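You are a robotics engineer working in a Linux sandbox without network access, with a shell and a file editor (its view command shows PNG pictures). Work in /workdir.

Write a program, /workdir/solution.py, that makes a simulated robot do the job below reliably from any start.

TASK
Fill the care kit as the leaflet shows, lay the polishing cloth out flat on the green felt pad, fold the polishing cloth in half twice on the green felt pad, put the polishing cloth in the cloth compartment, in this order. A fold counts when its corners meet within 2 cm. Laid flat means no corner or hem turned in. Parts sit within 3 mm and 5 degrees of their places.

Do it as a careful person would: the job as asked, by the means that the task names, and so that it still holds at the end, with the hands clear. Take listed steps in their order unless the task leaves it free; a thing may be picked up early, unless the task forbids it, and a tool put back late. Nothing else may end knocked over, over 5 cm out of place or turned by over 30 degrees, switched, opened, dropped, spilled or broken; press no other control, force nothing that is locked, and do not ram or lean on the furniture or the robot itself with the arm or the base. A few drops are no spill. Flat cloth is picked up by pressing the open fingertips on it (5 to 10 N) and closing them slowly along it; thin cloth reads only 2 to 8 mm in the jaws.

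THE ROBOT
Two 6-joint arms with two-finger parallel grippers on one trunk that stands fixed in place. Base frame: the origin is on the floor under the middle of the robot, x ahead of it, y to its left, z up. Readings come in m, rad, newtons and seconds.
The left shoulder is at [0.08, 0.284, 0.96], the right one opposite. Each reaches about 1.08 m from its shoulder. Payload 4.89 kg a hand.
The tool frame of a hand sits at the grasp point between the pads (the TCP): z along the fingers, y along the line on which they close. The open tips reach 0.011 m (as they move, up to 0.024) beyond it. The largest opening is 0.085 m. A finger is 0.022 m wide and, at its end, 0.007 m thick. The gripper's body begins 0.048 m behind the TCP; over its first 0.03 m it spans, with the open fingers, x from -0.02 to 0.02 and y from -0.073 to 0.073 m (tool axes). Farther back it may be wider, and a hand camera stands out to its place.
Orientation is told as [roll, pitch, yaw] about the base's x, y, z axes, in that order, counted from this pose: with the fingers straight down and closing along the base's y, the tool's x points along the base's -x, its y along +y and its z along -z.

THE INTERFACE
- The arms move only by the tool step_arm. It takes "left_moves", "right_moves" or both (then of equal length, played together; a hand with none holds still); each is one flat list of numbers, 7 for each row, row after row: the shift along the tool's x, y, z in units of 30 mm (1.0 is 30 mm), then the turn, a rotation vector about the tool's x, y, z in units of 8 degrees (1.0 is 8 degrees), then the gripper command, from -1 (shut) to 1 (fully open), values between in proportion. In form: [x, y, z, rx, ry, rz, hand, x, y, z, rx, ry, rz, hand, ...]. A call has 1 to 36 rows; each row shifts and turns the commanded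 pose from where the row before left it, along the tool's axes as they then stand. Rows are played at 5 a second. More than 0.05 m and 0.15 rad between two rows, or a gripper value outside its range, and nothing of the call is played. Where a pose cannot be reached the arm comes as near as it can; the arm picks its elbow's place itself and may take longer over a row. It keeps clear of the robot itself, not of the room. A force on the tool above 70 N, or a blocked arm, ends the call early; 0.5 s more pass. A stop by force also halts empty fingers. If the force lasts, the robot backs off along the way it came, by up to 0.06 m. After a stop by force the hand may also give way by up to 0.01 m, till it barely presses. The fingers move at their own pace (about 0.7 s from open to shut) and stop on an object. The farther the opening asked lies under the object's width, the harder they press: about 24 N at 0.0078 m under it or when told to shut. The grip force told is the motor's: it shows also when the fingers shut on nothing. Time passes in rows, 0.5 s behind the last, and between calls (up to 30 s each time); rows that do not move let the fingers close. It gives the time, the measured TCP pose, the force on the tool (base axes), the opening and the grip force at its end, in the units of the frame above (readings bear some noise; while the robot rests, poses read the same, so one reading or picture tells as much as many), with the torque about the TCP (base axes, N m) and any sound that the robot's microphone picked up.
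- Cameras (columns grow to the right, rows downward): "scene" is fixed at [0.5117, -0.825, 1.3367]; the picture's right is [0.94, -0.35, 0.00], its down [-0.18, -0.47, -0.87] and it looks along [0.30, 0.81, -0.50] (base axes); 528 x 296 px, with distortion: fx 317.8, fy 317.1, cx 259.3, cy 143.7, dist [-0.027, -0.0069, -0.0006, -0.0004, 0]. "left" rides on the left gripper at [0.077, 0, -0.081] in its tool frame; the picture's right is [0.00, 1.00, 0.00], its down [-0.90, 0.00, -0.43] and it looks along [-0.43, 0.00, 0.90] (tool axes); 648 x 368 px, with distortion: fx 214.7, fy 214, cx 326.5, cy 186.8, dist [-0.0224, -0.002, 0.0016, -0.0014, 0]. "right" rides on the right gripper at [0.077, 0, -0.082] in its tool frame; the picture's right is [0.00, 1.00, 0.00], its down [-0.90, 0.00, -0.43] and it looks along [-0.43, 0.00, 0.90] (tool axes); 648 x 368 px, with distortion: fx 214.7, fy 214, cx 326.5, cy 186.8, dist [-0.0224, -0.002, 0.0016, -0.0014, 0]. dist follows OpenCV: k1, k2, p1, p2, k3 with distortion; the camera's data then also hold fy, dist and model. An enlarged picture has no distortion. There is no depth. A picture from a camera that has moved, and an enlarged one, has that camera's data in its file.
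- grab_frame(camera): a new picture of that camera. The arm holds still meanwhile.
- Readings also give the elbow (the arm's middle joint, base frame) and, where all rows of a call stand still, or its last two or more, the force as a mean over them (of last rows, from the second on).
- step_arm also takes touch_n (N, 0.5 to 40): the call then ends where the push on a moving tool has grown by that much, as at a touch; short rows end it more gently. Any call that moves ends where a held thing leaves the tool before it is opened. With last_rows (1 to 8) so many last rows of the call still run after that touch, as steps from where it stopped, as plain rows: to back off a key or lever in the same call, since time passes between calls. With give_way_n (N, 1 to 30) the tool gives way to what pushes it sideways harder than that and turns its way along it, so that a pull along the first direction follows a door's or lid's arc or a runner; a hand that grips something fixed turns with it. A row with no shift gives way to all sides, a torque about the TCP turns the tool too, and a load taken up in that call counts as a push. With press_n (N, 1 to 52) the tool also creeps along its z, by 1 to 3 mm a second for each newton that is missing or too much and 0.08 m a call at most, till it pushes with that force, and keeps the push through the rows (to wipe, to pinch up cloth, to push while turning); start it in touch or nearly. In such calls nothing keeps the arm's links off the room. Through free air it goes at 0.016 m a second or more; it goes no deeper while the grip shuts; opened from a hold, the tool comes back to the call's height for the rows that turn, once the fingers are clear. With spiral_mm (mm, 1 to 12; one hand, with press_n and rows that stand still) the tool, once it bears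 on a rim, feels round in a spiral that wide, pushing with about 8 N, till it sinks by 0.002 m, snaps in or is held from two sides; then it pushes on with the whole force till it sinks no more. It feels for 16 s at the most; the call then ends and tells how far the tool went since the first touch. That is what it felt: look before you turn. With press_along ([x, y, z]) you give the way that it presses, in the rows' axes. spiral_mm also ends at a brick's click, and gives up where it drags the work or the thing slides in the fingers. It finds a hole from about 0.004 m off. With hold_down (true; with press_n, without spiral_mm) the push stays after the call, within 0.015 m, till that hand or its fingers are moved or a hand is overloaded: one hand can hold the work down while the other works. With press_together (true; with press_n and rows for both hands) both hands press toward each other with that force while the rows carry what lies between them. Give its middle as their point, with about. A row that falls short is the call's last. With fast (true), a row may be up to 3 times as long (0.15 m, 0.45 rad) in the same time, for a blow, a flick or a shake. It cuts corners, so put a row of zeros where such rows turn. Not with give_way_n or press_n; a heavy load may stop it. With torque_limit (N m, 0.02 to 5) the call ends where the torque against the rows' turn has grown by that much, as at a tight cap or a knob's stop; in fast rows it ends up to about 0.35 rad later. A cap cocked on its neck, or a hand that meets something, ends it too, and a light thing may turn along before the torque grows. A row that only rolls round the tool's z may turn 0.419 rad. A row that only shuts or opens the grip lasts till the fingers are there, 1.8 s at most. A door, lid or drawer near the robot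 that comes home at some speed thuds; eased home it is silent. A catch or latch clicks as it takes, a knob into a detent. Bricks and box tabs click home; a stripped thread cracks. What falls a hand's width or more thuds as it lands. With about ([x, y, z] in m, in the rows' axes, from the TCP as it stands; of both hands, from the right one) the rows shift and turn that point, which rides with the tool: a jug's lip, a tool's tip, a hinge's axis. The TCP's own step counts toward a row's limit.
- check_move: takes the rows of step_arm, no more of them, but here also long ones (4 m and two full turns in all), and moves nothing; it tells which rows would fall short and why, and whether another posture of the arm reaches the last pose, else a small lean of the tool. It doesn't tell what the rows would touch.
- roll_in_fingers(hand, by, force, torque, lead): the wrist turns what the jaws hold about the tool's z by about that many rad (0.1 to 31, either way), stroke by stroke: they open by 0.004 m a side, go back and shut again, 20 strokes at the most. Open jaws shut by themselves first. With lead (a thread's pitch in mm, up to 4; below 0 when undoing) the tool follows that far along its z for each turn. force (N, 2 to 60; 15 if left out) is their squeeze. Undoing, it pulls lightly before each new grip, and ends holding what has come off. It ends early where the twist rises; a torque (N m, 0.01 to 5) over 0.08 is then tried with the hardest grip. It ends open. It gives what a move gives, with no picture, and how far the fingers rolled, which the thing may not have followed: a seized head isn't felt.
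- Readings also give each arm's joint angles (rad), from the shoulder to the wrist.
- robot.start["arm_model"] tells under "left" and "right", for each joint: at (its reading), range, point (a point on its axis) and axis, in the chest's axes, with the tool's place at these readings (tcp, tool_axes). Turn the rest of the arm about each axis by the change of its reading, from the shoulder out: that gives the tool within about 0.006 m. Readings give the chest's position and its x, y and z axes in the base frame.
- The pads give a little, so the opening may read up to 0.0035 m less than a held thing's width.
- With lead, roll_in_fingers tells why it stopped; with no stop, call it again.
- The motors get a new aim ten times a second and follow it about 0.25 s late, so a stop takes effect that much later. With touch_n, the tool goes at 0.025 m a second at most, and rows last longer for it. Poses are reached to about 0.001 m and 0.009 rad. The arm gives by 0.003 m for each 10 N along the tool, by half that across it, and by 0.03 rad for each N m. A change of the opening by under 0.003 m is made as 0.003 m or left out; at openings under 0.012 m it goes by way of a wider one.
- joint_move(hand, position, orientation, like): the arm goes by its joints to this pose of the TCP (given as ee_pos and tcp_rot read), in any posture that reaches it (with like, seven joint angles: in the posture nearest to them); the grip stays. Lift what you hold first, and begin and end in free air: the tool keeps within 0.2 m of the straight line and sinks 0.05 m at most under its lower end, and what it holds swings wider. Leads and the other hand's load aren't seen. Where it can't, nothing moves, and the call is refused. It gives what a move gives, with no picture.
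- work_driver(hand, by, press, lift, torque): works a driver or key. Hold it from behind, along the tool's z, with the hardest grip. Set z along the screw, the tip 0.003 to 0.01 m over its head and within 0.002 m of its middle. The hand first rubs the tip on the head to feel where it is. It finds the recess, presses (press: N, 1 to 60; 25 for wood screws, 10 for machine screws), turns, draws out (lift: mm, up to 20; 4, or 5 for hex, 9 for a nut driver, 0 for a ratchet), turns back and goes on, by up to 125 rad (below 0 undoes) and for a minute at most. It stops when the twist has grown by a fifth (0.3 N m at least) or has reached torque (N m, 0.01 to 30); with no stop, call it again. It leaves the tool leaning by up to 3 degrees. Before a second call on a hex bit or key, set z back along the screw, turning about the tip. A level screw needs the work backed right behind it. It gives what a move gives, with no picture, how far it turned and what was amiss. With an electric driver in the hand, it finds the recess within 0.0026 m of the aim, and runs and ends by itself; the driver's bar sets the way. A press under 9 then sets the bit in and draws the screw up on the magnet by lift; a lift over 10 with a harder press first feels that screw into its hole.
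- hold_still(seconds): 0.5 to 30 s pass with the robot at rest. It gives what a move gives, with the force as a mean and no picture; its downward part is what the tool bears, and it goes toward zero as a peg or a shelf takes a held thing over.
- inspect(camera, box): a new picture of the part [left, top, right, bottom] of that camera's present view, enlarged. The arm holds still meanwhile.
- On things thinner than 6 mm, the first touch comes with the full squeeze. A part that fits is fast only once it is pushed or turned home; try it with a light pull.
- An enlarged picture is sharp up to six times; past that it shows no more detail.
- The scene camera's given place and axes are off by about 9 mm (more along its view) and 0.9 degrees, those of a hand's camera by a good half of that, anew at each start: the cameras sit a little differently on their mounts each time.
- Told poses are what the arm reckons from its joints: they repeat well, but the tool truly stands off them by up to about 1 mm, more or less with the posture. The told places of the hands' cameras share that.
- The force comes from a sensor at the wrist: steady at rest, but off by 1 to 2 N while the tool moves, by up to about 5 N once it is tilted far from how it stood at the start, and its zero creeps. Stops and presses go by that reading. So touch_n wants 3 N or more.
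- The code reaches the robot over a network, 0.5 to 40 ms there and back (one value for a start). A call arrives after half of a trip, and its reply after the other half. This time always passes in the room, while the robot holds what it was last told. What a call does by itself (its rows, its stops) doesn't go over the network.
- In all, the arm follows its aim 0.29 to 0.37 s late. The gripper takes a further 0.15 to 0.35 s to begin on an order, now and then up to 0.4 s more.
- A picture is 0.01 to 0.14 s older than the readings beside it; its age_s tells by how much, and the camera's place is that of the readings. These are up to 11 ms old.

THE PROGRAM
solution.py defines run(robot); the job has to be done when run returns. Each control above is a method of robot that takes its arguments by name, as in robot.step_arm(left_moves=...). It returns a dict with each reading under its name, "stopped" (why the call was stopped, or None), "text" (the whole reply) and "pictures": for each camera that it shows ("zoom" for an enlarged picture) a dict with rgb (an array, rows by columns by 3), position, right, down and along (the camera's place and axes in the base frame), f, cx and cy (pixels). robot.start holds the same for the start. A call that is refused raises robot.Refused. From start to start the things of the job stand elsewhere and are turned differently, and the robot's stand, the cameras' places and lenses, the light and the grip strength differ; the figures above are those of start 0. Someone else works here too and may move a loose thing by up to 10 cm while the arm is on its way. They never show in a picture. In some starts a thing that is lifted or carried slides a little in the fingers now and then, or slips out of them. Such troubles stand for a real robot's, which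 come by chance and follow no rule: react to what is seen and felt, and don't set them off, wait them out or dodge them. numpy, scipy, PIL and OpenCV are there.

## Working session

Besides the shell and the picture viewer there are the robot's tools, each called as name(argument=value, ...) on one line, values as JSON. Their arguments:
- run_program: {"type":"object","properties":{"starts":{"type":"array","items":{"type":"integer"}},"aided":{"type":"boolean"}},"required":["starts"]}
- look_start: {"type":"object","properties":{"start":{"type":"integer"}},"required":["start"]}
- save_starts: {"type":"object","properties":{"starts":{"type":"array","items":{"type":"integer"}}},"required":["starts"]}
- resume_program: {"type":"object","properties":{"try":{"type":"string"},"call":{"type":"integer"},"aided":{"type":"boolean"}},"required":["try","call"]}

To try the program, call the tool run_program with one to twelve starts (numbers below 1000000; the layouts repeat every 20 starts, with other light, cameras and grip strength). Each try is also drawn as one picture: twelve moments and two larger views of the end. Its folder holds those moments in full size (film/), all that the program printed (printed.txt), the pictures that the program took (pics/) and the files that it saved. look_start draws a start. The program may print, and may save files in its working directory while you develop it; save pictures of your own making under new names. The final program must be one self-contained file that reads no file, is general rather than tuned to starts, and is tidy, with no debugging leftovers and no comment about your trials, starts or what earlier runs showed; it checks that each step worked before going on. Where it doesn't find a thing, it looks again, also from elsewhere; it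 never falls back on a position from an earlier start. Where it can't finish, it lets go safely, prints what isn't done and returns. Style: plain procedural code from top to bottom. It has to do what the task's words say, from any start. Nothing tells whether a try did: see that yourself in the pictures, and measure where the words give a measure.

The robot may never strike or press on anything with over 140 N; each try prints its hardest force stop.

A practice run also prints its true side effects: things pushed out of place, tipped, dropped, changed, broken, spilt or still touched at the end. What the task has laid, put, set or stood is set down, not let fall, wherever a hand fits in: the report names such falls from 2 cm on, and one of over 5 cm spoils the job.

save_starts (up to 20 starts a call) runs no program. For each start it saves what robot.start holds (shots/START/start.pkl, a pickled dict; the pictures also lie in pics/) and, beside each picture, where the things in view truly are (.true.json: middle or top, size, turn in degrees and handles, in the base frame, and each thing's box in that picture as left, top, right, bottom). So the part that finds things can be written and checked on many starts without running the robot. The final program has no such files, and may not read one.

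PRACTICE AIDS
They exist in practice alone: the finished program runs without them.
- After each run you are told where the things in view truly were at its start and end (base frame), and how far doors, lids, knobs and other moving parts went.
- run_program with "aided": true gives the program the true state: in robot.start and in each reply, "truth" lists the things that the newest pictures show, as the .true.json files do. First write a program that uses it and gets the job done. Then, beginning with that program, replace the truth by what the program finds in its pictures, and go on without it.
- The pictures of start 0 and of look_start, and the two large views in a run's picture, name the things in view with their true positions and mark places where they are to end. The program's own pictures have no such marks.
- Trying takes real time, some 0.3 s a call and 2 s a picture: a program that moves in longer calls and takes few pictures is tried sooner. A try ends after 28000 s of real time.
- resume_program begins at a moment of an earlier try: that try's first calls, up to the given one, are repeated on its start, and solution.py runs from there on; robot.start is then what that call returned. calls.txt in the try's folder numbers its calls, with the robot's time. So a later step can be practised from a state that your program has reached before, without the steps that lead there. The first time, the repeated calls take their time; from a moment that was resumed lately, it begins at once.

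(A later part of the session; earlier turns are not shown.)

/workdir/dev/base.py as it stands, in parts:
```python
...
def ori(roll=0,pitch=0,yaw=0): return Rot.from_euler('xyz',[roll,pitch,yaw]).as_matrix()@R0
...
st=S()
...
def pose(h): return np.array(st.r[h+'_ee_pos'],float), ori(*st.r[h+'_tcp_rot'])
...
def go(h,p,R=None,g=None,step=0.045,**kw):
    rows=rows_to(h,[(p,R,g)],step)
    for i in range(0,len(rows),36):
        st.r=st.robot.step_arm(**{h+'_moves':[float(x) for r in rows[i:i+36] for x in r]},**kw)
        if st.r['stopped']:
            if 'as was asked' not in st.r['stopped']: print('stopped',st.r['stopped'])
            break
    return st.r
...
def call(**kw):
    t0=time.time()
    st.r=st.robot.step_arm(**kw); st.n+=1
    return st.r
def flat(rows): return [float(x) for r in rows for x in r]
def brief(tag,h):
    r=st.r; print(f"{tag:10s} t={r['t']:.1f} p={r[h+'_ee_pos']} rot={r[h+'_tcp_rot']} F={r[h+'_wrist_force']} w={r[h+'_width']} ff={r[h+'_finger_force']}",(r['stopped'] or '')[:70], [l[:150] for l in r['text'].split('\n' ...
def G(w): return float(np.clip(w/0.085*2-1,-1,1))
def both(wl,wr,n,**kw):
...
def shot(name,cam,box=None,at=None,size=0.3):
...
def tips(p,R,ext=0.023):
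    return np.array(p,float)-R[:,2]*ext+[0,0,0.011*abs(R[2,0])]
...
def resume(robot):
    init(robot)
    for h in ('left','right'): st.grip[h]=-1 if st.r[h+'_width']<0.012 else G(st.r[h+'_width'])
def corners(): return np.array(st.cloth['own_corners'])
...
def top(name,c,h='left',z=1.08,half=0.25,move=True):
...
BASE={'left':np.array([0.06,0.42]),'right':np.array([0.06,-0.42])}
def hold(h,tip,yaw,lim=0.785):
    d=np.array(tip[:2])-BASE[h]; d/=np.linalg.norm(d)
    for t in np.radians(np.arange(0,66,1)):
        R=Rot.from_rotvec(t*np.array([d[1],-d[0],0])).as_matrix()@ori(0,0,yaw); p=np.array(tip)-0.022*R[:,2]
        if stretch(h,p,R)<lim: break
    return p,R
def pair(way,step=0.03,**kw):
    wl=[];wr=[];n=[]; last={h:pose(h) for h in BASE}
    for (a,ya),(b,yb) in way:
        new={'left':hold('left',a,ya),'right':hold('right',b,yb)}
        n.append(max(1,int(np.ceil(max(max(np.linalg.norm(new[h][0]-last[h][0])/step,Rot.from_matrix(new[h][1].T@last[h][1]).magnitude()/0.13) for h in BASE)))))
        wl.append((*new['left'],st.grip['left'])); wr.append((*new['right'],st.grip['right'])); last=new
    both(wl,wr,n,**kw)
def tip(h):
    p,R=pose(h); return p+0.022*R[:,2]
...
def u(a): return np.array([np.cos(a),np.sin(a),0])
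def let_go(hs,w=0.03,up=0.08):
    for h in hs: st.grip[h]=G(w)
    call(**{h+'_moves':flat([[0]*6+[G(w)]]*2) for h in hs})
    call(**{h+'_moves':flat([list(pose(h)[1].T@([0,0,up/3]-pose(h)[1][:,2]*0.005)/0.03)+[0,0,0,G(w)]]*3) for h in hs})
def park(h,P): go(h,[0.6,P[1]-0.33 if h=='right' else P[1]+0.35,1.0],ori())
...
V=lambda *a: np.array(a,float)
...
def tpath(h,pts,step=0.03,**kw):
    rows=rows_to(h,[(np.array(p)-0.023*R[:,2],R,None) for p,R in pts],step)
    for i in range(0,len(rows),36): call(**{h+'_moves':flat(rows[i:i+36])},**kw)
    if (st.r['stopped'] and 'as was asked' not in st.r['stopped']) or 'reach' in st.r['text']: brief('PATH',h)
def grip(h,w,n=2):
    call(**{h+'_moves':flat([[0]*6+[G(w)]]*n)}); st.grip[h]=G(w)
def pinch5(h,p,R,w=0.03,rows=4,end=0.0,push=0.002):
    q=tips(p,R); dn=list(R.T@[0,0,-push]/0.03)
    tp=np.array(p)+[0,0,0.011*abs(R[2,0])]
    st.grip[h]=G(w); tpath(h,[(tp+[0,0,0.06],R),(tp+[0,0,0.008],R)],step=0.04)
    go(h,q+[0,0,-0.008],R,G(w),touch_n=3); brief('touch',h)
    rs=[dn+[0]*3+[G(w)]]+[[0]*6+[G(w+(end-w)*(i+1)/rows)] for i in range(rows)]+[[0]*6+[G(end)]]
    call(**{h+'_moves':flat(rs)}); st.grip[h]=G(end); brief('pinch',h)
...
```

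View /workdir/v/a.png

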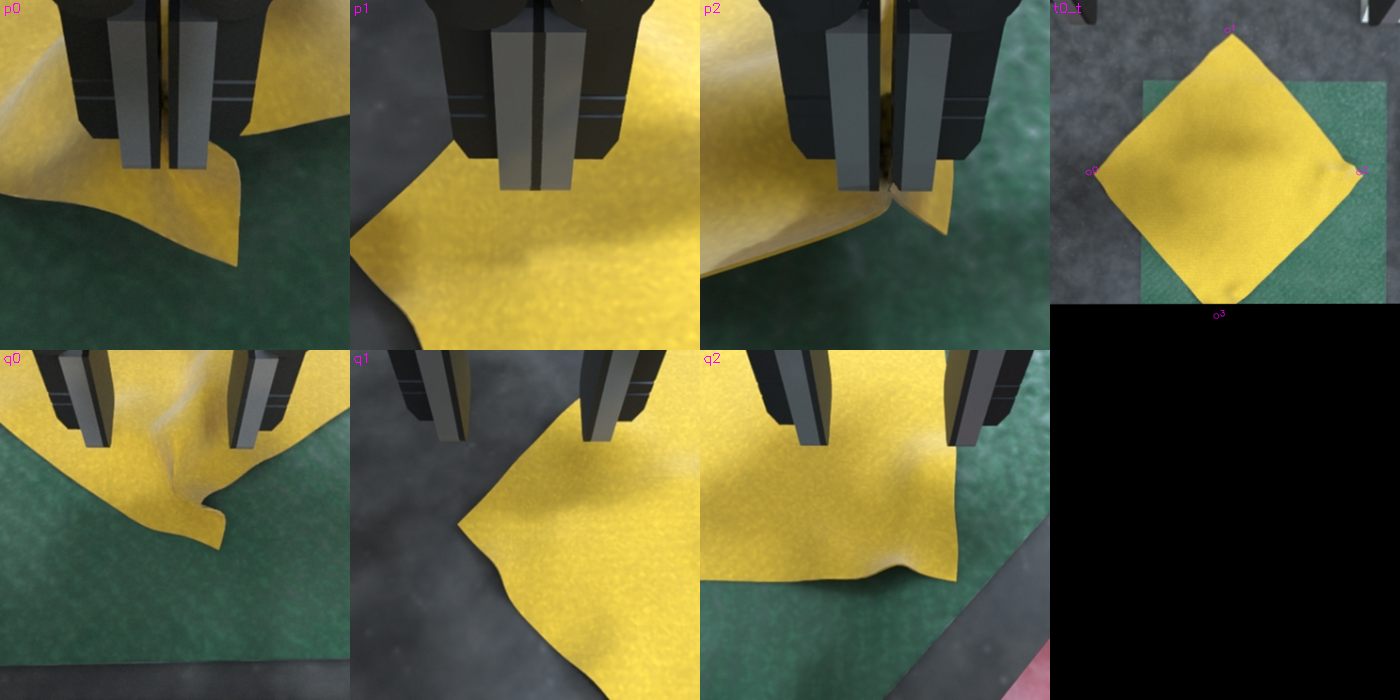

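```bash
cd /workdir; cat runs/018_start9/calls.txt | head -13 | tr '\n' ';'
cat > dev/e16.py <<'E'
def unit(v): return v/np.linalg.norm(v)
def run(robot):
    resume(robot); t0=time.time(); P=V(0.795,0.065,0.743); ex=P[0]-0.2
    shot('x','right'); c=corners(); c[:,2]=0.743
    e1=unit(c[1]-c[2]); e3=V(-e1[1],e1[0],0)
    if MODE[0]=='par': p=c[2]+0.024*e3+0.012*e1; yaw=np.arctan2(e3[1],e3[0])-np.pi/2; y2=np.pi/2
    else: p=c[2]+0.024*e1+0.012*e3; yaw=np.arctan2(e1[1],e1[0])-np.pi/2; y2=0
    go('right',[p[0]-0.03,p[1]-0.1,0.88],ori(0,0,yaw))
    pinch5('right',p,ori(0,0,yaw))
    d=np.linalg.norm((tip('left')-tip('right'))[:2])-0.003; print('d',d)
    yl=P[1]+0.143-0.008; L=lambda x,z: (V(ex+x,yl,z),-np.pi/2); Rr=lambda x,z: (V(ex+x,yl-d,z),y2)
    if MODE[1]=='drag':
        a=tip('left'); b=tip('right'); way=[]; a0=np.arctan2(*(b-a)[[1,0]])
        for s in (0.25,0.5,0.75,1):
            l=a+(L(0.27,0.76)[0]-a)*s; r=l+d*u(a0+(-np.pi/2-a0)*s); r[2]=0.76
            way.append(((l,-np.pi/2),(r,yaw+(y2-yaw)*s)))
        pair(way+[(L(0.335,0.755),Rr(0.335,0.755))],step=0.02)
    else:
        a=tip('left'); b=tip('right')
        pair([((a+[-0.03,0,0.1],-np.pi/2),(b+[-0.03,0,0.1],yaw)),(L(0.03,0.98),Rr(0.03,0.98)),(L(-0.07,0.95),Rr(-0.07,0.95)),(L(-0.07,0.8),Rr(-0.07,0.8)),(L(0,0.765),Rr(0,0.765)),(L(0.31,0.76),Rr(0.31,0.76)),(L(0.335,0.755),Rr(0.335,0.755))],step=0.025)
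    brief('L','left'); brief('R','right')
    let_go(['left','right']); park('right',P)
    top('t0',P); print(time.time()-t0)
E
(cat dev/base.py; echo "MODE=('par','drag')"; cat dev/e16.py) > solution.py
```

```text
1 2.9 s step_arm;2 4.6 s step_arm;3 4.6 s inspect;4 6.3 s step_arm;5 6.3 s inspect;6 14.2 s step_arm;7 15.9 s step_arm;8 18.6 s step_arm;9 18.6 s inspect;10 22.5 s step_arm;11 22.5 s inspect;12 25.1 s step_arm;13 26.7 s step_arm;
```

resume_program(try="runs/018_start9", call=11, aided=true)

```text
start 9: the program ran to its end; ended at 49 s after 11 calls; force stops 0; side effects: none; picture: runs/021_start9/film.png
truly, at the start (base frame, m): cork block middle [0.683, -0.308, 0.755], turned -81.0 degrees; wax tin middle [0.653, -0.19, 0.756], turned -100.0 degrees; wax brush middle [0.663, -0.402, 0.77], turned 107.0 degrees; oil bottle middle [0.723, -0.177, 0.786], turned -174.0 degrees; yellow wax stick middle [0.704, -0.62, 0.771], turned 46.0 degrees; red wax stick middle [0.72, -0.23, 0.771], turned -95.0 degrees; black wax stick middle [0.698, -0.546, 0.771], turned -170.0 degrees; polishing cloth middle [0.758, 0.36, 0.756], its own corners [[0.654, 0.396, 0.743], [0.664, 0.324, 0.751], [0.854, 0.337, 0.741], [0.802, 0.465, 0.741]], 30% lying open; green felt pad top [0.795, 0.065, 0.743], turned -90.0 degrees; cloth compartment top [0.862, -0.25, 0.746], turned -90.0 degrees; care kit tray middle [0.862, -0.32, 0.757], turned -90.0 degrees
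truly, at the end (base frame, m): cork block middle [0.683, -0.308, 0.755], turned -81.0 degrees; wax tin middle [0.653, -0.19, 0.756], turned -100.0 degrees; wax brush middle [0.663, -0.402, 0.77], turned 107.0 degrees; oil bottle middle [0.723, -0.177, 0.786], turned -174.0 degrees; yellow wax stick middle [0.704, -0.62, 0.771], turned 46.0 degrees; red wax stick middle [0.72, -0.23, 0.771], turned -95.0 degrees; black wax stick middle [0.698, -0.546, 0.771], turned -170.0 degrees; polishing cloth middle [0.75, 0.153, 0.743], its own corners [[0.707, 0.342, 0.744], [0.951, 0.199, 0.749], [0.791, -0.037, 0.744], [0.568, 0.11, 0.706]], 93% lying open; green felt pad top [0.795, 0.065, 0.743], turned -90.0 degrees; cloth compartment top [0.862, -0.25, 0.746], turned -90.0 degrees; care kit tray middle [0.862, -0.32, 0.757], turned -90.0 degrees
    x [[0.665, 0.309, 0.744], [0.855, 0.131, 0.775], [0.673, -0.078, 0.744], [0.581, 0.116, 0.62]] 0.776 0.79
touch      t=27.7 p=[0.6632, -0.0532, 0.7687] rot=[-0.004, 0.0, 0.857] F=[-0.5, 0.3, 1.7] w=0.03 ff=0.7 stopped in row 1 (right hand): the force on the tool changed by as muc []
pinch      t=35.6 p=[0.6635, -0.0534, 0.7689] rot=[-0.007, 0.0, 0.85] F=[-1.3, -0.8, 5.8] w=0.0 ff=13.6  []
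d 0.25748466370839135
L          t=39.5 p=[0.9292, 0.2004, 0.7773] rot=[0.016, -0.003, -1.569] F=[-1.3, 0.6, 2.6] w=0.0016 ff=34.1  []
R          t=39.5 p=[0.926, -0.0593, 0.7732] rot=[-0.171, -0.073, 1.579] F=[0.0, -0.1, -0.2] w=0.0 ff=14.1  []
    t0 [[0.707, 0.342, 0.744], [0.951, 0.199, 0.749], [0.791, -0.037, 0.744], [0.568, 0.11, 0.706]] 0.753 0.93
32.256107330322266
```

```bash
cd /workdir; sed -i 's/p=c\[2\]+0.024\*e3+0.012\*e1/p=c[2]+0.031*e3+0.013*e1/; s/p=c\[2\]+0.024\*e1+0.012\*e3/p=c[2]+0.031*e1+0.013*e3/; s/pinch5(.right.,p,ori(0,0,yaw))/pinch5("right",p,ori(0,0,yaw),w=0.042,rows=6,push=0.003); shot("p0","right",[276,170,376,270])/' dev/e16.py
(cat dev/base.py; echo "MODE=('par','drag')"; cat dev/e16.py) > solution.py
```

```text
(no output)
```

resume_program(try="runs/018_start9", call=11, aided=true)

```text
start 9: the program ran to its end; ended at 45 s after 12 calls; force stops 0; side effects: none; picture: runs/022_start9/film.png
truly, at the start (base frame, m): cork block middle [0.683, -0.308, 0.755], turned -81.0 degrees; wax tin middle [0.653, -0.19, 0.756], turned -100.0 degrees; wax brush middle [0.663, -0.402, 0.77], turned 107.0 degrees; oil bottle middle [0.723, -0.177, 0.786], turned -174.0 degrees; yellow wax stick middle [0.704, -0.62, 0.771], turned 46.0 degrees; red wax stick middle [0.72, -0.23, 0.771], turned -95.0 degrees; black wax stick middle [0.698, -0.546, 0.771], turned -170.0 degrees; polishing cloth middle [0.758, 0.36, 0.756], its own corners [[0.654, 0.396, 0.743], [0.664, 0.324, 0.751], [0.854, 0.337, 0.741], [0.802, 0.465, 0.741]], 30% lying open; green felt pad top [0.795, 0.065, 0.743], turned -90.0 degrees; cloth compartment top [0.862, -0.25, 0.746], turned -90.0 degrees; care kit tray middle [0.862, -0.32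, 0.757], turned -90.0 degrees
truly, at the end (base frame, m): cork block middle [0.683, -0.308, 0.755], turned -81.0 degrees; wax tin middle [0.653, -0.19, 0.756], turned -100.0 degrees; wax brush middle [0.663, -0.402, 0.77], turned 107.0 degrees; oil bottle middle [0.723, -0.177, 0.786], turned -174.0 degrees; yellow wax stick middle [0.704, -0.62, 0.771], turned 46.0 degrees; red wax stick middle [0.72, -0.23, 0.771], turned -95.0 degrees; black wax stick middle [0.698, -0.546, 0.771], turned -170.0 degrees; polishing cloth middle [0.81, 0.063, 0.744], its own corners [[0.659, 0.199, 0.747], [0.947, 0.213, 0.746], [0.957, -0.07, 0.744], [0.681, -0.094, 0.744]], 95% lying open; green felt pad top [0.795, 0.065, 0.743], turned -90.0 degrees; cloth compartment top [0.862, -0.25, 0.746], turned -90.0 degrees; care kit tray middle [0.862, -0.32, 0.757], turned -90.0 degrees
    x [[0.665, 0.309, 0.744], [0.855, 0.131, 0.775], [0.673, -0.078, 0.744], [0.581, 0.116, 0.62]] 0.776 0.79
touch      t=27.8 p=[0.6587, -0.0474, 0.7673] rot=[-0.003, -0.004, 0.854] F=[-0.7, -0.1, 1.9] w=0.042 ff=0.7 stopped in row 1 (right hand): the force on the tool changed by as muc []
pinch      t=31.4 p=[0.6594, -0.0476, 0.7691] rot=[-0.005, -0.011, 0.853] F=[2.0, 0.1, 9.9] w=0.002 ff=23.8  []
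    p0 [[0.665, 0.309, 0.744], [0.855, 0.131, 0.776], [0.659, -0.064, 0.743], [0.583, 0.105, 0.619]] 0.777 0.77
d 0.2563118827261865
L          t=35.4 p=[0.9292, 0.2004, 0.7777] rot=[0.016, -0.004, -1.569] F=[-1.5, -0.5, 3.0] w=0.0016 ff=33.7  []
R          t=35.4 p=[0.9246, -0.058, 0.7707] rot=[-0.185, -0.077, 1.581] F=[-1.0, 0.0, 2.3] w=0.002 ff=23.7  []
    t0 [[0.659, 0.199, 0.747], [0.947, 0.213, 0.746], [0.957, -0.07, 0.744], [0.681, -0.094, 0.744]] 0.755 0.95
45.90074872970581
```

```bash
cd /workdir; (cat dev/base.py; echo "MODE=('perp','drag')"; cat dev/e16.py) > solution.py
```

```text
(no output)
```

resume_program(try="runs/018_start9", call=11, aided=true)

```text
start 9: the program ran to its end; ended at 46 s after 12 calls; force stops 0; side effects: none; picture: runs/023_start9/film.png
truly, at the start (base frame, m): cork block middle [0.683, -0.308, 0.755], turned -81.0 degrees; wax tin middle [0.653, -0.19, 0.756], turned -100.0 degrees; wax brush middle [0.663, -0.402, 0.77], turned 107.0 degrees; oil bottle middle [0.723, -0.177, 0.786], turned -174.0 degrees; yellow wax stick middle [0.704, -0.62, 0.771], turned 46.0 degrees; red wax stick middle [0.72, -0.23, 0.771], turned -95.0 degrees; black wax stick middle [0.698, -0.546, 0.771], turned -170.0 degrees; polishing cloth middle [0.758, 0.36, 0.756], its own corners [[0.654, 0.396, 0.743], [0.664, 0.324, 0.751], [0.854, 0.337, 0.741], [0.802, 0.465, 0.741]], 30% lying open; green felt pad top [0.795, 0.065, 0.743], turned -90.0 degrees; cloth compartment top [0.862, -0.25, 0.746], turned -90.0 degrees; care kit tray middle [0.862, -0.32, 0.757], turned -90.0 degrees
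truly, at the end (base frame, m): cork block middle [0.683, -0.308, 0.755], turned -81.0 degrees; wax tin middle [0.653, -0.19, 0.756], turned -100.0 degrees; wax brush middle [0.663, -0.402, 0.77], turned 107.0 degrees; oil bottle middle [0.723, -0.177, 0.786], turned -174.0 degrees; yellow wax stick middle [0.704, -0.62, 0.771], turned 46.0 degrees; red wax stick middle [0.72, -0.23, 0.771], turned -95.0 degrees; black wax stick middle [0.698, -0.546, 0.771], turned -170.0 degrees; polishing cloth middle [0.798, 0.072, 0.744], its own corners [[0.662, 0.221, 0.747], [0.95, 0.21, 0.745], [0.942, -0.064, 0.744], [0.648, -0.07, 0.744]], 97% lying open; green felt pad top [0.795, 0.065, 0.743], turned -90.0 degrees; cloth compartment top [0.862, -0.25, 0.746], turned -90.0 degrees; care kit tray middle [0.862, -0.32, 0.757], turned -90.0 degrees
    x [[0.665, 0.309, 0.744], [0.855, 0.131, 0.775], [0.673, -0.078, 0.744], [0.581, 0.116, 0.62]] 0.776 0.79
touch      t=29.2 p=[0.6837, -0.0459, 0.7675] rot=[0.004, -0.002, -0.715] F=[-0.7, -0.6, 1.7] w=0.0424 ff=0.5 stopped in row 1 (right hand): the force on the tool changed by as muc []
pinch      t=33.1 p=[0.6849, -0.0448, 0.7691] rot=[0.011, -0.002, -0.717] F=[2.6, 2.1, 9.4] w=0.002 ff=22.5  []
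    p0 [[0.667, 0.309, 0.744], [0.854, 0.13, 0.775], [0.687, -0.062, 0.743], [0.584, 0.116, 0.62]] 0.776 0.77
d 0.23507695920128335
L          t=37.0 p=[0.9297, 0.2003, 0.7777] rot=[0.019, -0.002, -1.571] F=[-1.9, 0.1, 2.7] w=0.0016 ff=33.6  []
R          t=37.0 p=[0.9241, -0.0386, 0.7712] rot=[0.088, -0.197, -0.012] F=[-1.6, -0.6, 4.1] w=0.002 ff=23.0  []
    t0 [[0.662, 0.221, 0.747], [0.95, 0.21, 0.745], [0.942, -0.064, 0.744], [0.648, -0.07, 0.744]] 0.759 0.97
68.94333839416504
```

```bash
cd /workdir; cat > dev/mm.py <<'E'
import cv2,numpy as np,sys,glob
# usage: mm.py cols run/name ...
cols=int(sys.argv[1]); W=min(480,1400//cols); ims=[]
for a in sys.argv[2:]:
    r,n=a.split('/'); g=glob.glob(f'runs/{r}*/{n}.png')
    im=cv2.imread(g[0]) if g else np.zeros((W,W,3),np.uint8)
    if not n.endswith('_t') and not n.startswith('s'): im=im[::-1,::-1]
    h,w=im.shape[:2]
    if w>h: im=im[:,(w-h)//2:(w+h)//2]
    im=cv2.resize(im,(W,W),interpolation=cv2.INTER_AREA); cv2.putText(im,a,(3,12),0,0.45,(255,0,255)); ims.append(im)
while len(ims)%cols: ims.append(ims[0]*0)
cv2.imwrite('v/a.png',np.vstack([np.hstack(ims[i:i+cols]) for i in range(0,len(ims),cols)]))
E
python3 dev/mm.py 4 022/p0 022/t0_t 023/p0 023/t0_t
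```

```text
(no output)
```

View /workdir/v/a.png

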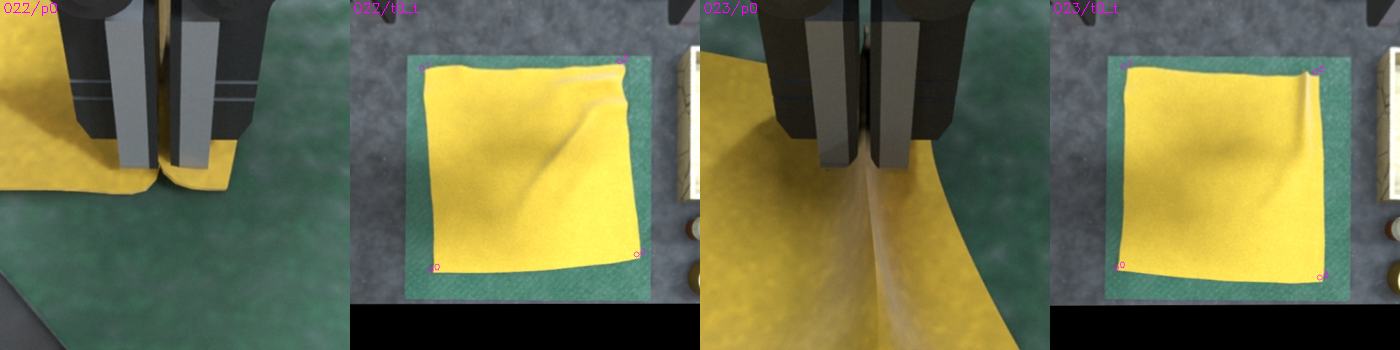

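```bash
cd /workdir
tail -1 runs/023_start9/calls.txt
cat >> dev/base.py <<'E'
def unit(v): return v/np.linalg.norm(v)
def duo(way,step=0.03,**kw):
    wl=[];wr=[];n=[]; last={h:pose(h) for h in BASE}
    for a,b in way:
        new={h:(np.array(p)-0.023*R[:,2],R) for h,(p,R) in zip(BASE,(a,b))}
        n.append(max(1,int(np.ceil(max(max(np.linalg.norm(new[h][0]-last[h][0])/step,Rot.from_matrix(new[h][1].T@last[h][1]).magnitude()/0.13) for h in BASE)))))
        wl.append((*new['left'],st.grip['left'])); wr.append((*new['right'],st.grip['right'])); last=new
    both(wl,wr,n,**kw)
    if 'reach' in st.r['text']: brief('DUO','left')
def pinch6(h,p,R,w=0.04,rows=6,push=0.0027,shift=V(0,0,0)):
    q=tips(p,R); dn=list(R.T@[0,0,-push]/0.03)
    tp=np.array(p)+[0,0,0.011*abs(R[2,0])]
    st.grip[h]=G(w); tpath(h,[(tp+[0,0,0.06],R),(tp+[0,0,0.010],R)],step=0.04)
    go(h,q+[0,0,-0.008],R,G(w),touch_n=3)
    rs=[dn+[0]*3+[G(w)]]+[list(R.T@shift/rows/0.03)+[0]*3+[G(w-w*(i+1)/rows)] for i in range(rows)]+[[0]*6+[-1]]
    call(**{h+'_moves':flat(rs)}); st.grip[h]=-1; brief('pinch',h)
E
cat > dev/e17.py <<'E'
def run(robot):
    resume(robot); t0=time.time(); P=V(0.795,0.065,0.743)
    shot('x','left'); c=corners(); c[:,2]=0.743
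    X=unit(c[1]-c[0]+c[2]-c[3]); Y=V(-X[1],X[0],0); yaw=np.arctan2(X[1],X[0])
    if MODE=='perp':
        Rl=Rr=ori(0,-0.6,yaw); a=c[0]-0.029*Y+0.012*X; b=c[3]+0.029*Y+0.012*X; sa=-Y*0.015; sb=Y*0.015; yl=yr=0
        A=c[1]-0.044*Y-0.02*X; B=c[2]+0.044*Y-0.02*X
    else:
        Rl=ori(0,0,yaw-np.pi/2); Rr=ori(0,0,yaw+np.pi/2); a=c[0]+0.029*X-0.012*Y; b=c[3]+0.029*X+0.012*Y; sa=sb=X*0.015; yl=-np.pi/2; yr=np.pi/2
        A=c[1]-0.012*Y-0.04*X; B=c[2]+0.012*Y-0.04*X
    pinch6('left',a,Rl,w=0.038,shift=sa); pinch6('right',b,Rr,w=0.038,shift=sb)
    a=tip('left'); b=tip('right'); way=[]
    RA=hold('left',A,yl)[1]; RB=hold('right',B,yr)[1]
    def sl(R,Q,s): return R@Rot.from_rotvec(Rot.from_matrix(R.T@Q).as_rotvec()*s).as_matrix()
    for s in np.linspace(0,1,9)[1:]:
        f=(1-np.cos(np.pi*s))/2; z=V(0,0,0.10*np.sin(np.pi*s)+0.02*s)
        way.append(((a+(A-a)*f+z,sl(Rl,RA,f)),(b+(B-b)*f+z,sl(Rr,RB,f))))
    duo(way,step=0.025); shot('p0','left',[246,150,406,310]); shot('s0','scene',at=P,size=0.4)
    let_go(['left','right']); park('right',P)
    top('t0',P); print(time.time()-t0)
E
(cat dev/base.py; echo "MODE='perp'"; cat dev/e17.py) > solution.py
```

```text
23 46.3 s inspect
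```

resume_program(try="runs/023_start9", call=23, aided=true)

```text
start 9: the program ran to its end; ended at 71 s after 16 calls; force stops 0; side effects: none; picture: runs/024_start9/film.png
truly, at the start (base frame, m): cork block middle [0.683, -0.308, 0.755], turned -81.0 degrees; wax tin middle [0.653, -0.19, 0.756], turned -100.0 degrees; wax brush middle [0.663, -0.402, 0.77], turned 107.0 degrees; oil bottle middle [0.723, -0.177, 0.786], turned -174.0 degrees; yellow wax stick middle [0.704, -0.62, 0.771], turned 46.0 degrees; red wax stick middle [0.72, -0.23, 0.771], turned -95.0 degrees; black wax stick middle [0.698, -0.546, 0.771], turned -170.0 degrees; polishing cloth middle [0.758, 0.36, 0.756], its own corners [[0.654, 0.396, 0.743], [0.664, 0.324, 0.751], [0.854, 0.337, 0.741], [0.802, 0.465, 0.741]], 30% lying open; green felt pad top [0.795, 0.065, 0.743], turned -90.0 degrees; cloth compartment top [0.862, -0.25, 0.746], turned -90.0 degrees; care kit tray middle [0.862, -0.32, 0.757], turned -90.0 degrees
truly, at the end (base frame, m): cork block middle [0.683, -0.308, 0.755], turned -81.0 degrees; wax tin middle [0.653, -0.19, 0.756], turned -100.0 degrees; wax brush middle [0.663, -0.402, 0.77], turned 107.0 degrees; oil bottle middle [0.723, -0.177, 0.786], turned -174.0 degrees; yellow wax stick middle [0.704, -0.62, 0.771], turned 46.0 degrees; red wax stick middle [0.72, -0.23, 0.771], turned -95.0 degrees; black wax stick middle [0.698, -0.546, 0.771], turned -170.0 degrees; polishing cloth middle [0.89, 0.071, 0.748], its own corners [[0.907, 0.19, 0.745], [0.948, 0.211, 0.744], [0.937, -0.08, 0.744], [0.898, -0.023, 0.757]], 44% lying open; green felt pad top [0.795, 0.065, 0.743], turned -90.0 degrees; cloth compartment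 top [0.862, -0.25, 0.746], turned -90.0 degrees; care kit tray middle [0.862, -0.32, 0.757], turned -90.0 degrees
    x [[0.662, 0.221, 0.747], [0.95, 0.21, 0.745], [0.942, -0.064, 0.744], [0.648, -0.07, 0.744]] 0.759 0.97
pinch      t=52.7 p=[0.6616, 0.1776, 0.7696] rot=[0.003, -0.605, -0.012] F=[-2.0, 5.1, 10.4] w=0.0016 ff=34.4  []
pinch      t=59.0 p=[0.6477, -0.0264, 0.7709] rot=[0.0, -0.602, -0.01] F=[0.1, -4.0, 9.2] w=0.002 ff=9.0  []
    p0 [[0.907, 0.172, 0.754], [0.948, 0.211, 0.746], [0.938, -0.079, 0.744], [0.903, -0.028, 0.746]] 0.783 0.43
    s0 [[0.907, 0.172, 0.753], [0.948, 0.211, 0.746], [0.938, -0.079, 0.744], [0.903, -0.028, 0.746]] 0.783 0.43
    t0 [[0.907, 0.19, 0.745], [0.948, 0.211, 0.744], [0.937, -0.08, 0.744], [0.898, -0.023, 0.757]] 0.779 0.44
43.64855742454529
```

```bash
cd /workdir; (cat dev/base.py; echo "MODE='par'"; cat dev/e17.py) > solution.py
```

```text
(no output)
```

resume_program(try="runs/023_start9", call=23, aided=true)

```text
start 9: the program ran to its end; ended at 74 s after 16 calls; force stops 0; side effects: none; picture: runs/025_start9/film.png
truly, at the start (base frame, m): cork block middle [0.683, -0.308, 0.755], turned -81.0 degrees; wax tin middle [0.653, -0.19, 0.756], turned -100.0 degrees; wax brush middle [0.663, -0.402, 0.77], turned 107.0 degrees; oil bottle middle [0.723, -0.177, 0.786], turned -174.0 degrees; yellow wax stick middle [0.704, -0.62, 0.771], turned 46.0 degrees; red wax stick middle [0.72, -0.23, 0.771], turned -95.0 degrees; black wax stick middle [0.698, -0.546, 0.771], turned -170.0 degrees; polishing cloth middle [0.758, 0.36, 0.756], its own corners [[0.654, 0.396, 0.743], [0.664, 0.324, 0.751], [0.854, 0.337, 0.741], [0.802, 0.465, 0.741]], 30% lying open; green felt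 pad top [0.795, 0.065, 0.743], turned -90.0 degrees; cloth compartment top [0.862, -0.25, 0.746], turned -90.0 degrees; care kit tray middle [0.862, -0.32, 0.757], turned -90.0 degrees
truly, at the end (base frame, m): cork block middle [0.683, -0.308, 0.755], turned -81.0 degrees; wax tin middle [0.653, -0.19, 0.756], turned -100.0 degrees; wax brush middle [0.663, -0.402, 0.77], turned 107.0 degrees; oil bottle middle [0.723, -0.177, 0.786], turned -174.0 degrees; yellow wax stick middle [0.704, -0.62, 0.771], turned 46.0 degrees; red wax stick middle [0.72, -0.23, 0.771], turned -95.0 degrees; black wax stick middle [0.698, -0.546, 0.771], turned -170.0 degrees; polishing cloth middle [0.876, 0.071, 0.748], its own corners [[0.904, 0.213, 0.746], [0.947, 0.212, 0.745], [0.937, -0.079, 0.744], [0.9, -0.061, 0.747]], 45% lying open; green felt pad top [0.795, 0.065, 0.743], turned -90.0 degrees; cloth compartment top [0.862, -0.25, 0.746], turned -90.0 degrees; care kit tray middle [0.862, -0.32, 0.757], turned -90.0 degrees
    x [[0.662, 0.221, 0.747], [0.95, 0.21, 0.745], [0.942, -0.064, 0.744], [0.648, -0.07, 0.744]] 0.759 0.97
pinch      t=53.5 p=[0.7054, 0.2087, 0.768] rot=[0.002, -0.002, -1.581] F=[-5.4, 0.7, 10.0] w=0.002 ff=23.3  []
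pinch      t=60.5 p=[0.6914, -0.0577, 0.7691] rot=[-0.002, -0.002, 1.56] F=[-4.6, -0.4, 8.7] w=0.0023 ff=11.3  []
    p0 [[0.907, 0.21, 0.746], [0.947, 0.212, 0.745], [0.937, -0.079, 0.745], [0.9, -0.06, 0.744]] 0.775 0.45
    s0 [[0.907, 0.21, 0.746], [0.947, 0.212, 0.745], [0.937, -0.079, 0.745], [0.9, -0.06, 0.744]] 0.775 0.45
    t0 [[0.904, 0.213, 0.746], [0.947, 0.212, 0.745], [0.937, -0.079, 0.744], [0.9, -0.061, 0.747]] 0.776 0.45
47.97420597076416
```

```bash
cd /workdir; python3 dev/mm.py 3 024/p0 024/s0 024/t0_t 025/p0 025/s0 025/t0_t
```

```text
(no output)
```

View /workdir/v/a.png

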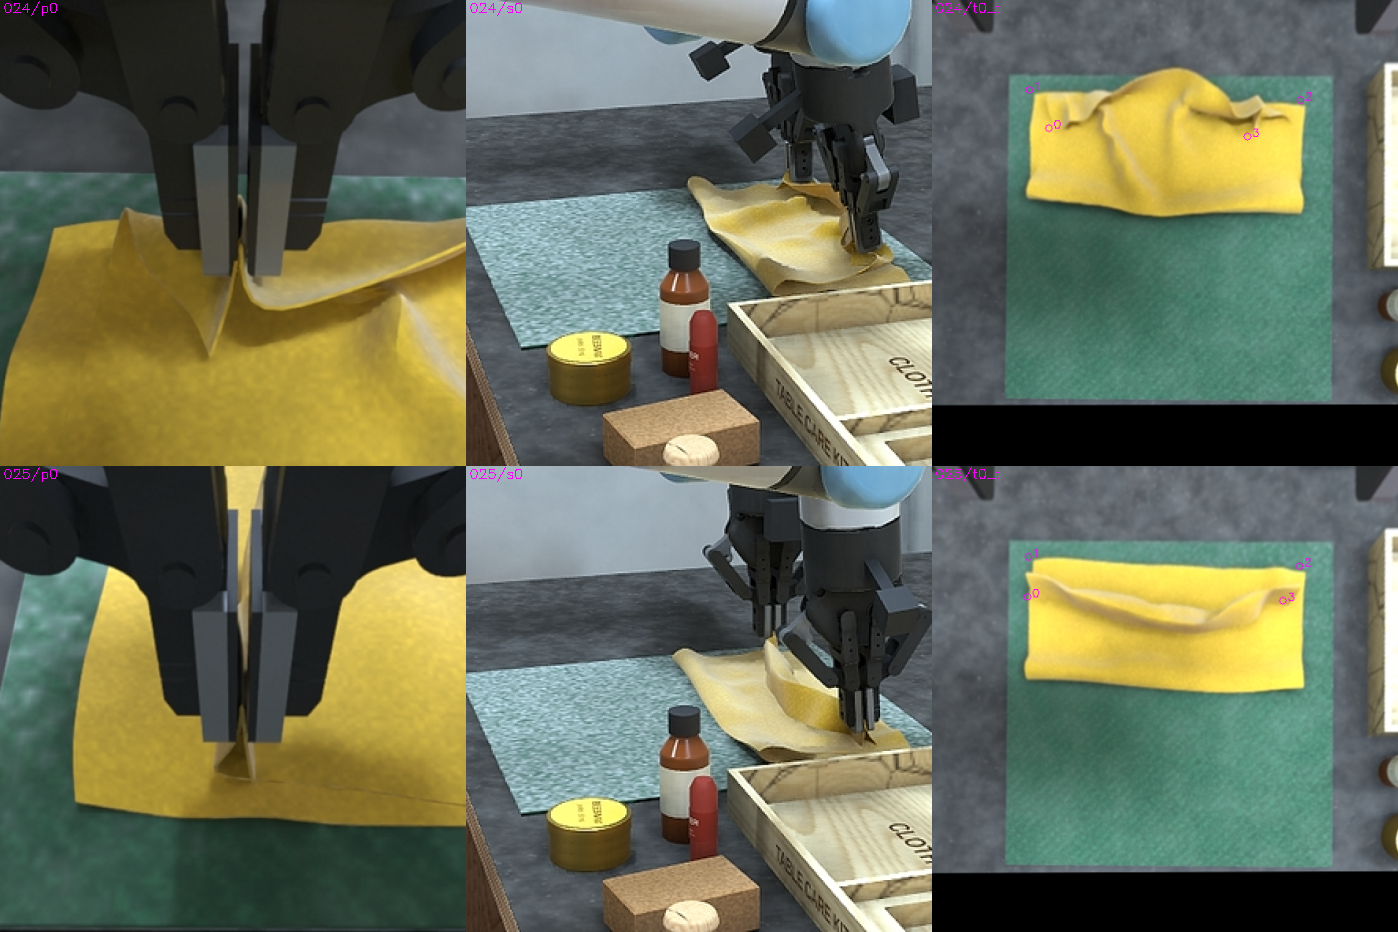

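```bash
cd /workdir
cat > dev/e18.py <<'E'
def run(robot):
    resume(robot); t0=time.time(); P=V(0.795,0.065,0.743)
    shot('x','left'); c=corners(); c[:,2]=0.743
    X=unit(c[1]-c[0]+c[2]-c[3]); Y=V(-X[1],X[0],0); yaw=np.arctan2(X[1],X[0])
    Rl=ori(0,0,yaw-np.pi/2); Rr=ori(0,0,yaw+np.pi/2); a=(c[0]+c[1])/2-0.014*Y; b=(c[3]+c[2])/2+0.014*Y
    pinch6('left',a,Rl,w=0.04); pinch6('right',b,Rr,w=0.04)
    a=tip('left'); b=tip('right')
    W=lambda x,z: ((a+V(x,0,z),Rl),(b+V(x,0,z),Rr))
    duo([W(0,0.08),W(0.05,0.16)],step=0.02); shot('s0','scene',at=P+[0,0,0.05],size=0.4)
    duo([W(0.05,0.135),W(0.02,0.125),W(-0.04,0.08),W(-0.12,0.008)],step=0.015); shot('s1','scene',at=P,size=0.4)
    let_go(['left','right']); park('right',P)
    top('t0',P); c=corners(); c[:,2]=0.743
    m=np.array(st.cloth['centre']); Y=unit(c[1]+c[0]-c[2]-c[3]); m=m+Y*((c.mean(0)-m)@Y); m[2]=0.743; R=ori(0,0,np.arctan2(Y[1],Y[0])-np.pi/2)
    pinch6('left',m,R,w=0.045); a=tip('left')
    tpath('left',[(a+V(0,0,0.08),R),(a+V(0,0.06,0.17),R)],step=0.02); shot('s2','scene',at=a+[0,0,0.05],size=0.4)
    tpath('left',[(a+V(0,0.06+y,z),R) for y,z in [(0,0.135),(-0.03,0.125),(-0.09,0.08),(-0.17,0.008)]],step=0.015); shot('s3','scene',at=a,size=0.4)
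    let_go(['left'])
    top('t1',P); print(time.time()-t0)
E
cat dev/base.py dev/e18.py > solution.py
```

```text
(no output)
```

resume_program(try="runs/023_start9", call=23, aided=true)

```text
start 9: the program ran to its end; ended at 99 s after 28 calls; force stops 0; side effects: none; picture: runs/026_start9/film.png
truly, at the start (base frame, m): cork block middle [0.683, -0.308, 0.755], turned -81.0 degrees; wax tin middle [0.653, -0.19, 0.756], turned -100.0 degrees; wax brush middle [0.663, -0.402, 0.77], turned 107.0 degrees; oil bottle middle [0.723, -0.177, 0.786], turned -174.0 degrees; yellow wax stick middle [0.704, -0.62, 0.771], turned 46.0 degrees; red wax stick middle [0.72, -0.23, 0.771], turned -95.0 degrees; black wax stick middle [0.698, -0.546, 0.771], turned -170.0 degrees; polishing cloth middle [0.758, 0.36, 0.756], its own corners [[0.654, 0.396, 0.743], [0.664, 0.324, 0.751], [0.854, 0.337, 0.741], [0.802, 0.465, 0.741]], 30% lying open; green felt pad top [0.795, 0.065, 0.743], turned -90.0 degrees; cloth compartment top [0.862, -0.25, 0.746], turned -90.0 degrees; care kit tray middle [0.862, -0.32, 0.757], turned -90.0 degrees
truly, at the end (base frame, m): cork block middle [0.683, -0.308, 0.755], turned -81.0 degrees; wax tin middle [0.653, -0.19, 0.756], turned -100.0 degrees; wax brush middle [0.663, -0.402, 0.77], turned 107.0 degrees; oil bottle middle [0.723, -0.177, 0.786], turned -174.0 degrees; yellow wax stick middle [0.704, -0.62, 0.771], turned 46.0 degrees; red wax stick middle [0.72, -0.23, 0.771], turned -95.0 degrees; black wax stick middle [0.698, -0.546, 0.771], turned -170.0 degrees; polishing cloth middle [0.757, 0.045, 0.757], its own corners [[0.755, 0.187, 0.744], [0.827, 0.083, 0.744], [0.818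, 0.085, 0.744], [0.8, -0.004, 0.744]], 25% lying open; green felt pad top [0.795, 0.065, 0.743], turned -90.0 degrees; cloth compartment top [0.862, -0.25, 0.746], turned -90.0 degrees; care kit tray middle [0.862, -0.32, 0.757], turned -90.0 degrees
    x [[0.662, 0.221, 0.747], [0.95, 0.21, 0.745], [0.942, -0.064, 0.744], [0.648, -0.07, 0.744]] 0.759 0.97
pinch      t=54.9 p=[0.8073, 0.2011, 0.7679] rot=[0.007, 0.0, -1.581] F=[0.4, -0.1, 7.3] w=0.002 ff=27.9  []
pinch      t=63.4 p=[0.7949, -0.0522, 0.7692] rot=[0.002, -0.005, 1.565] F=[-4.1, -1.4, 9.5] w=0.002 ff=31.4  []
    s0 [[0.844, 0.224, 0.774], [0.85, 0.216, 0.784], [0.861, -0.071, 0.767], [0.848, -0.067, 0.768]] 0.917 0.1
    s1 [[0.812, 0.22, 0.744], [0.815, 0.209, 0.746], [0.807, -0.081, 0.745], [0.804, -0.076, 0.744]] 0.767 0.47
    t0 [[0.813, 0.22, 0.744], [0.82, 0.21, 0.746], [0.807, -0.081, 0.745], [0.804, -0.076, 0.744]] 0.768 0.49
pinch      t=86.8 p=[0.7475, 0.0711, 0.7681] rot=[0.002, -0.005, -0.035] F=[-0.5, 1.7, 9.2] w=0.0016 ff=30.0  []
    s2 [[0.791, 0.219, 0.744], [0.805, 0.136, 0.774], [0.811, 0.124, 0.771], [0.809, 0.0, 0.744]] 0.923 0.22
    s3 [[0.755, 0.187, 0.744], [0.826, 0.083, 0.744], [0.817, 0.085, 0.744], [0.8, -0.004, 0.744]] 0.79 0.25
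    t1 [[0.755, 0.187, 0.744], [0.827, 0.083, 0.744], [0.818, 0.085, 0.744], [0.8, -0.004, 0.744]] 0.791 0.25
123.89514207839966
```

```bash
cd /workdir; python3 dev/mm.py 3 026/s0 026/s1 026/t0_t 026/s2 026/s3 026/t1_t
```

```text
(no output)
```

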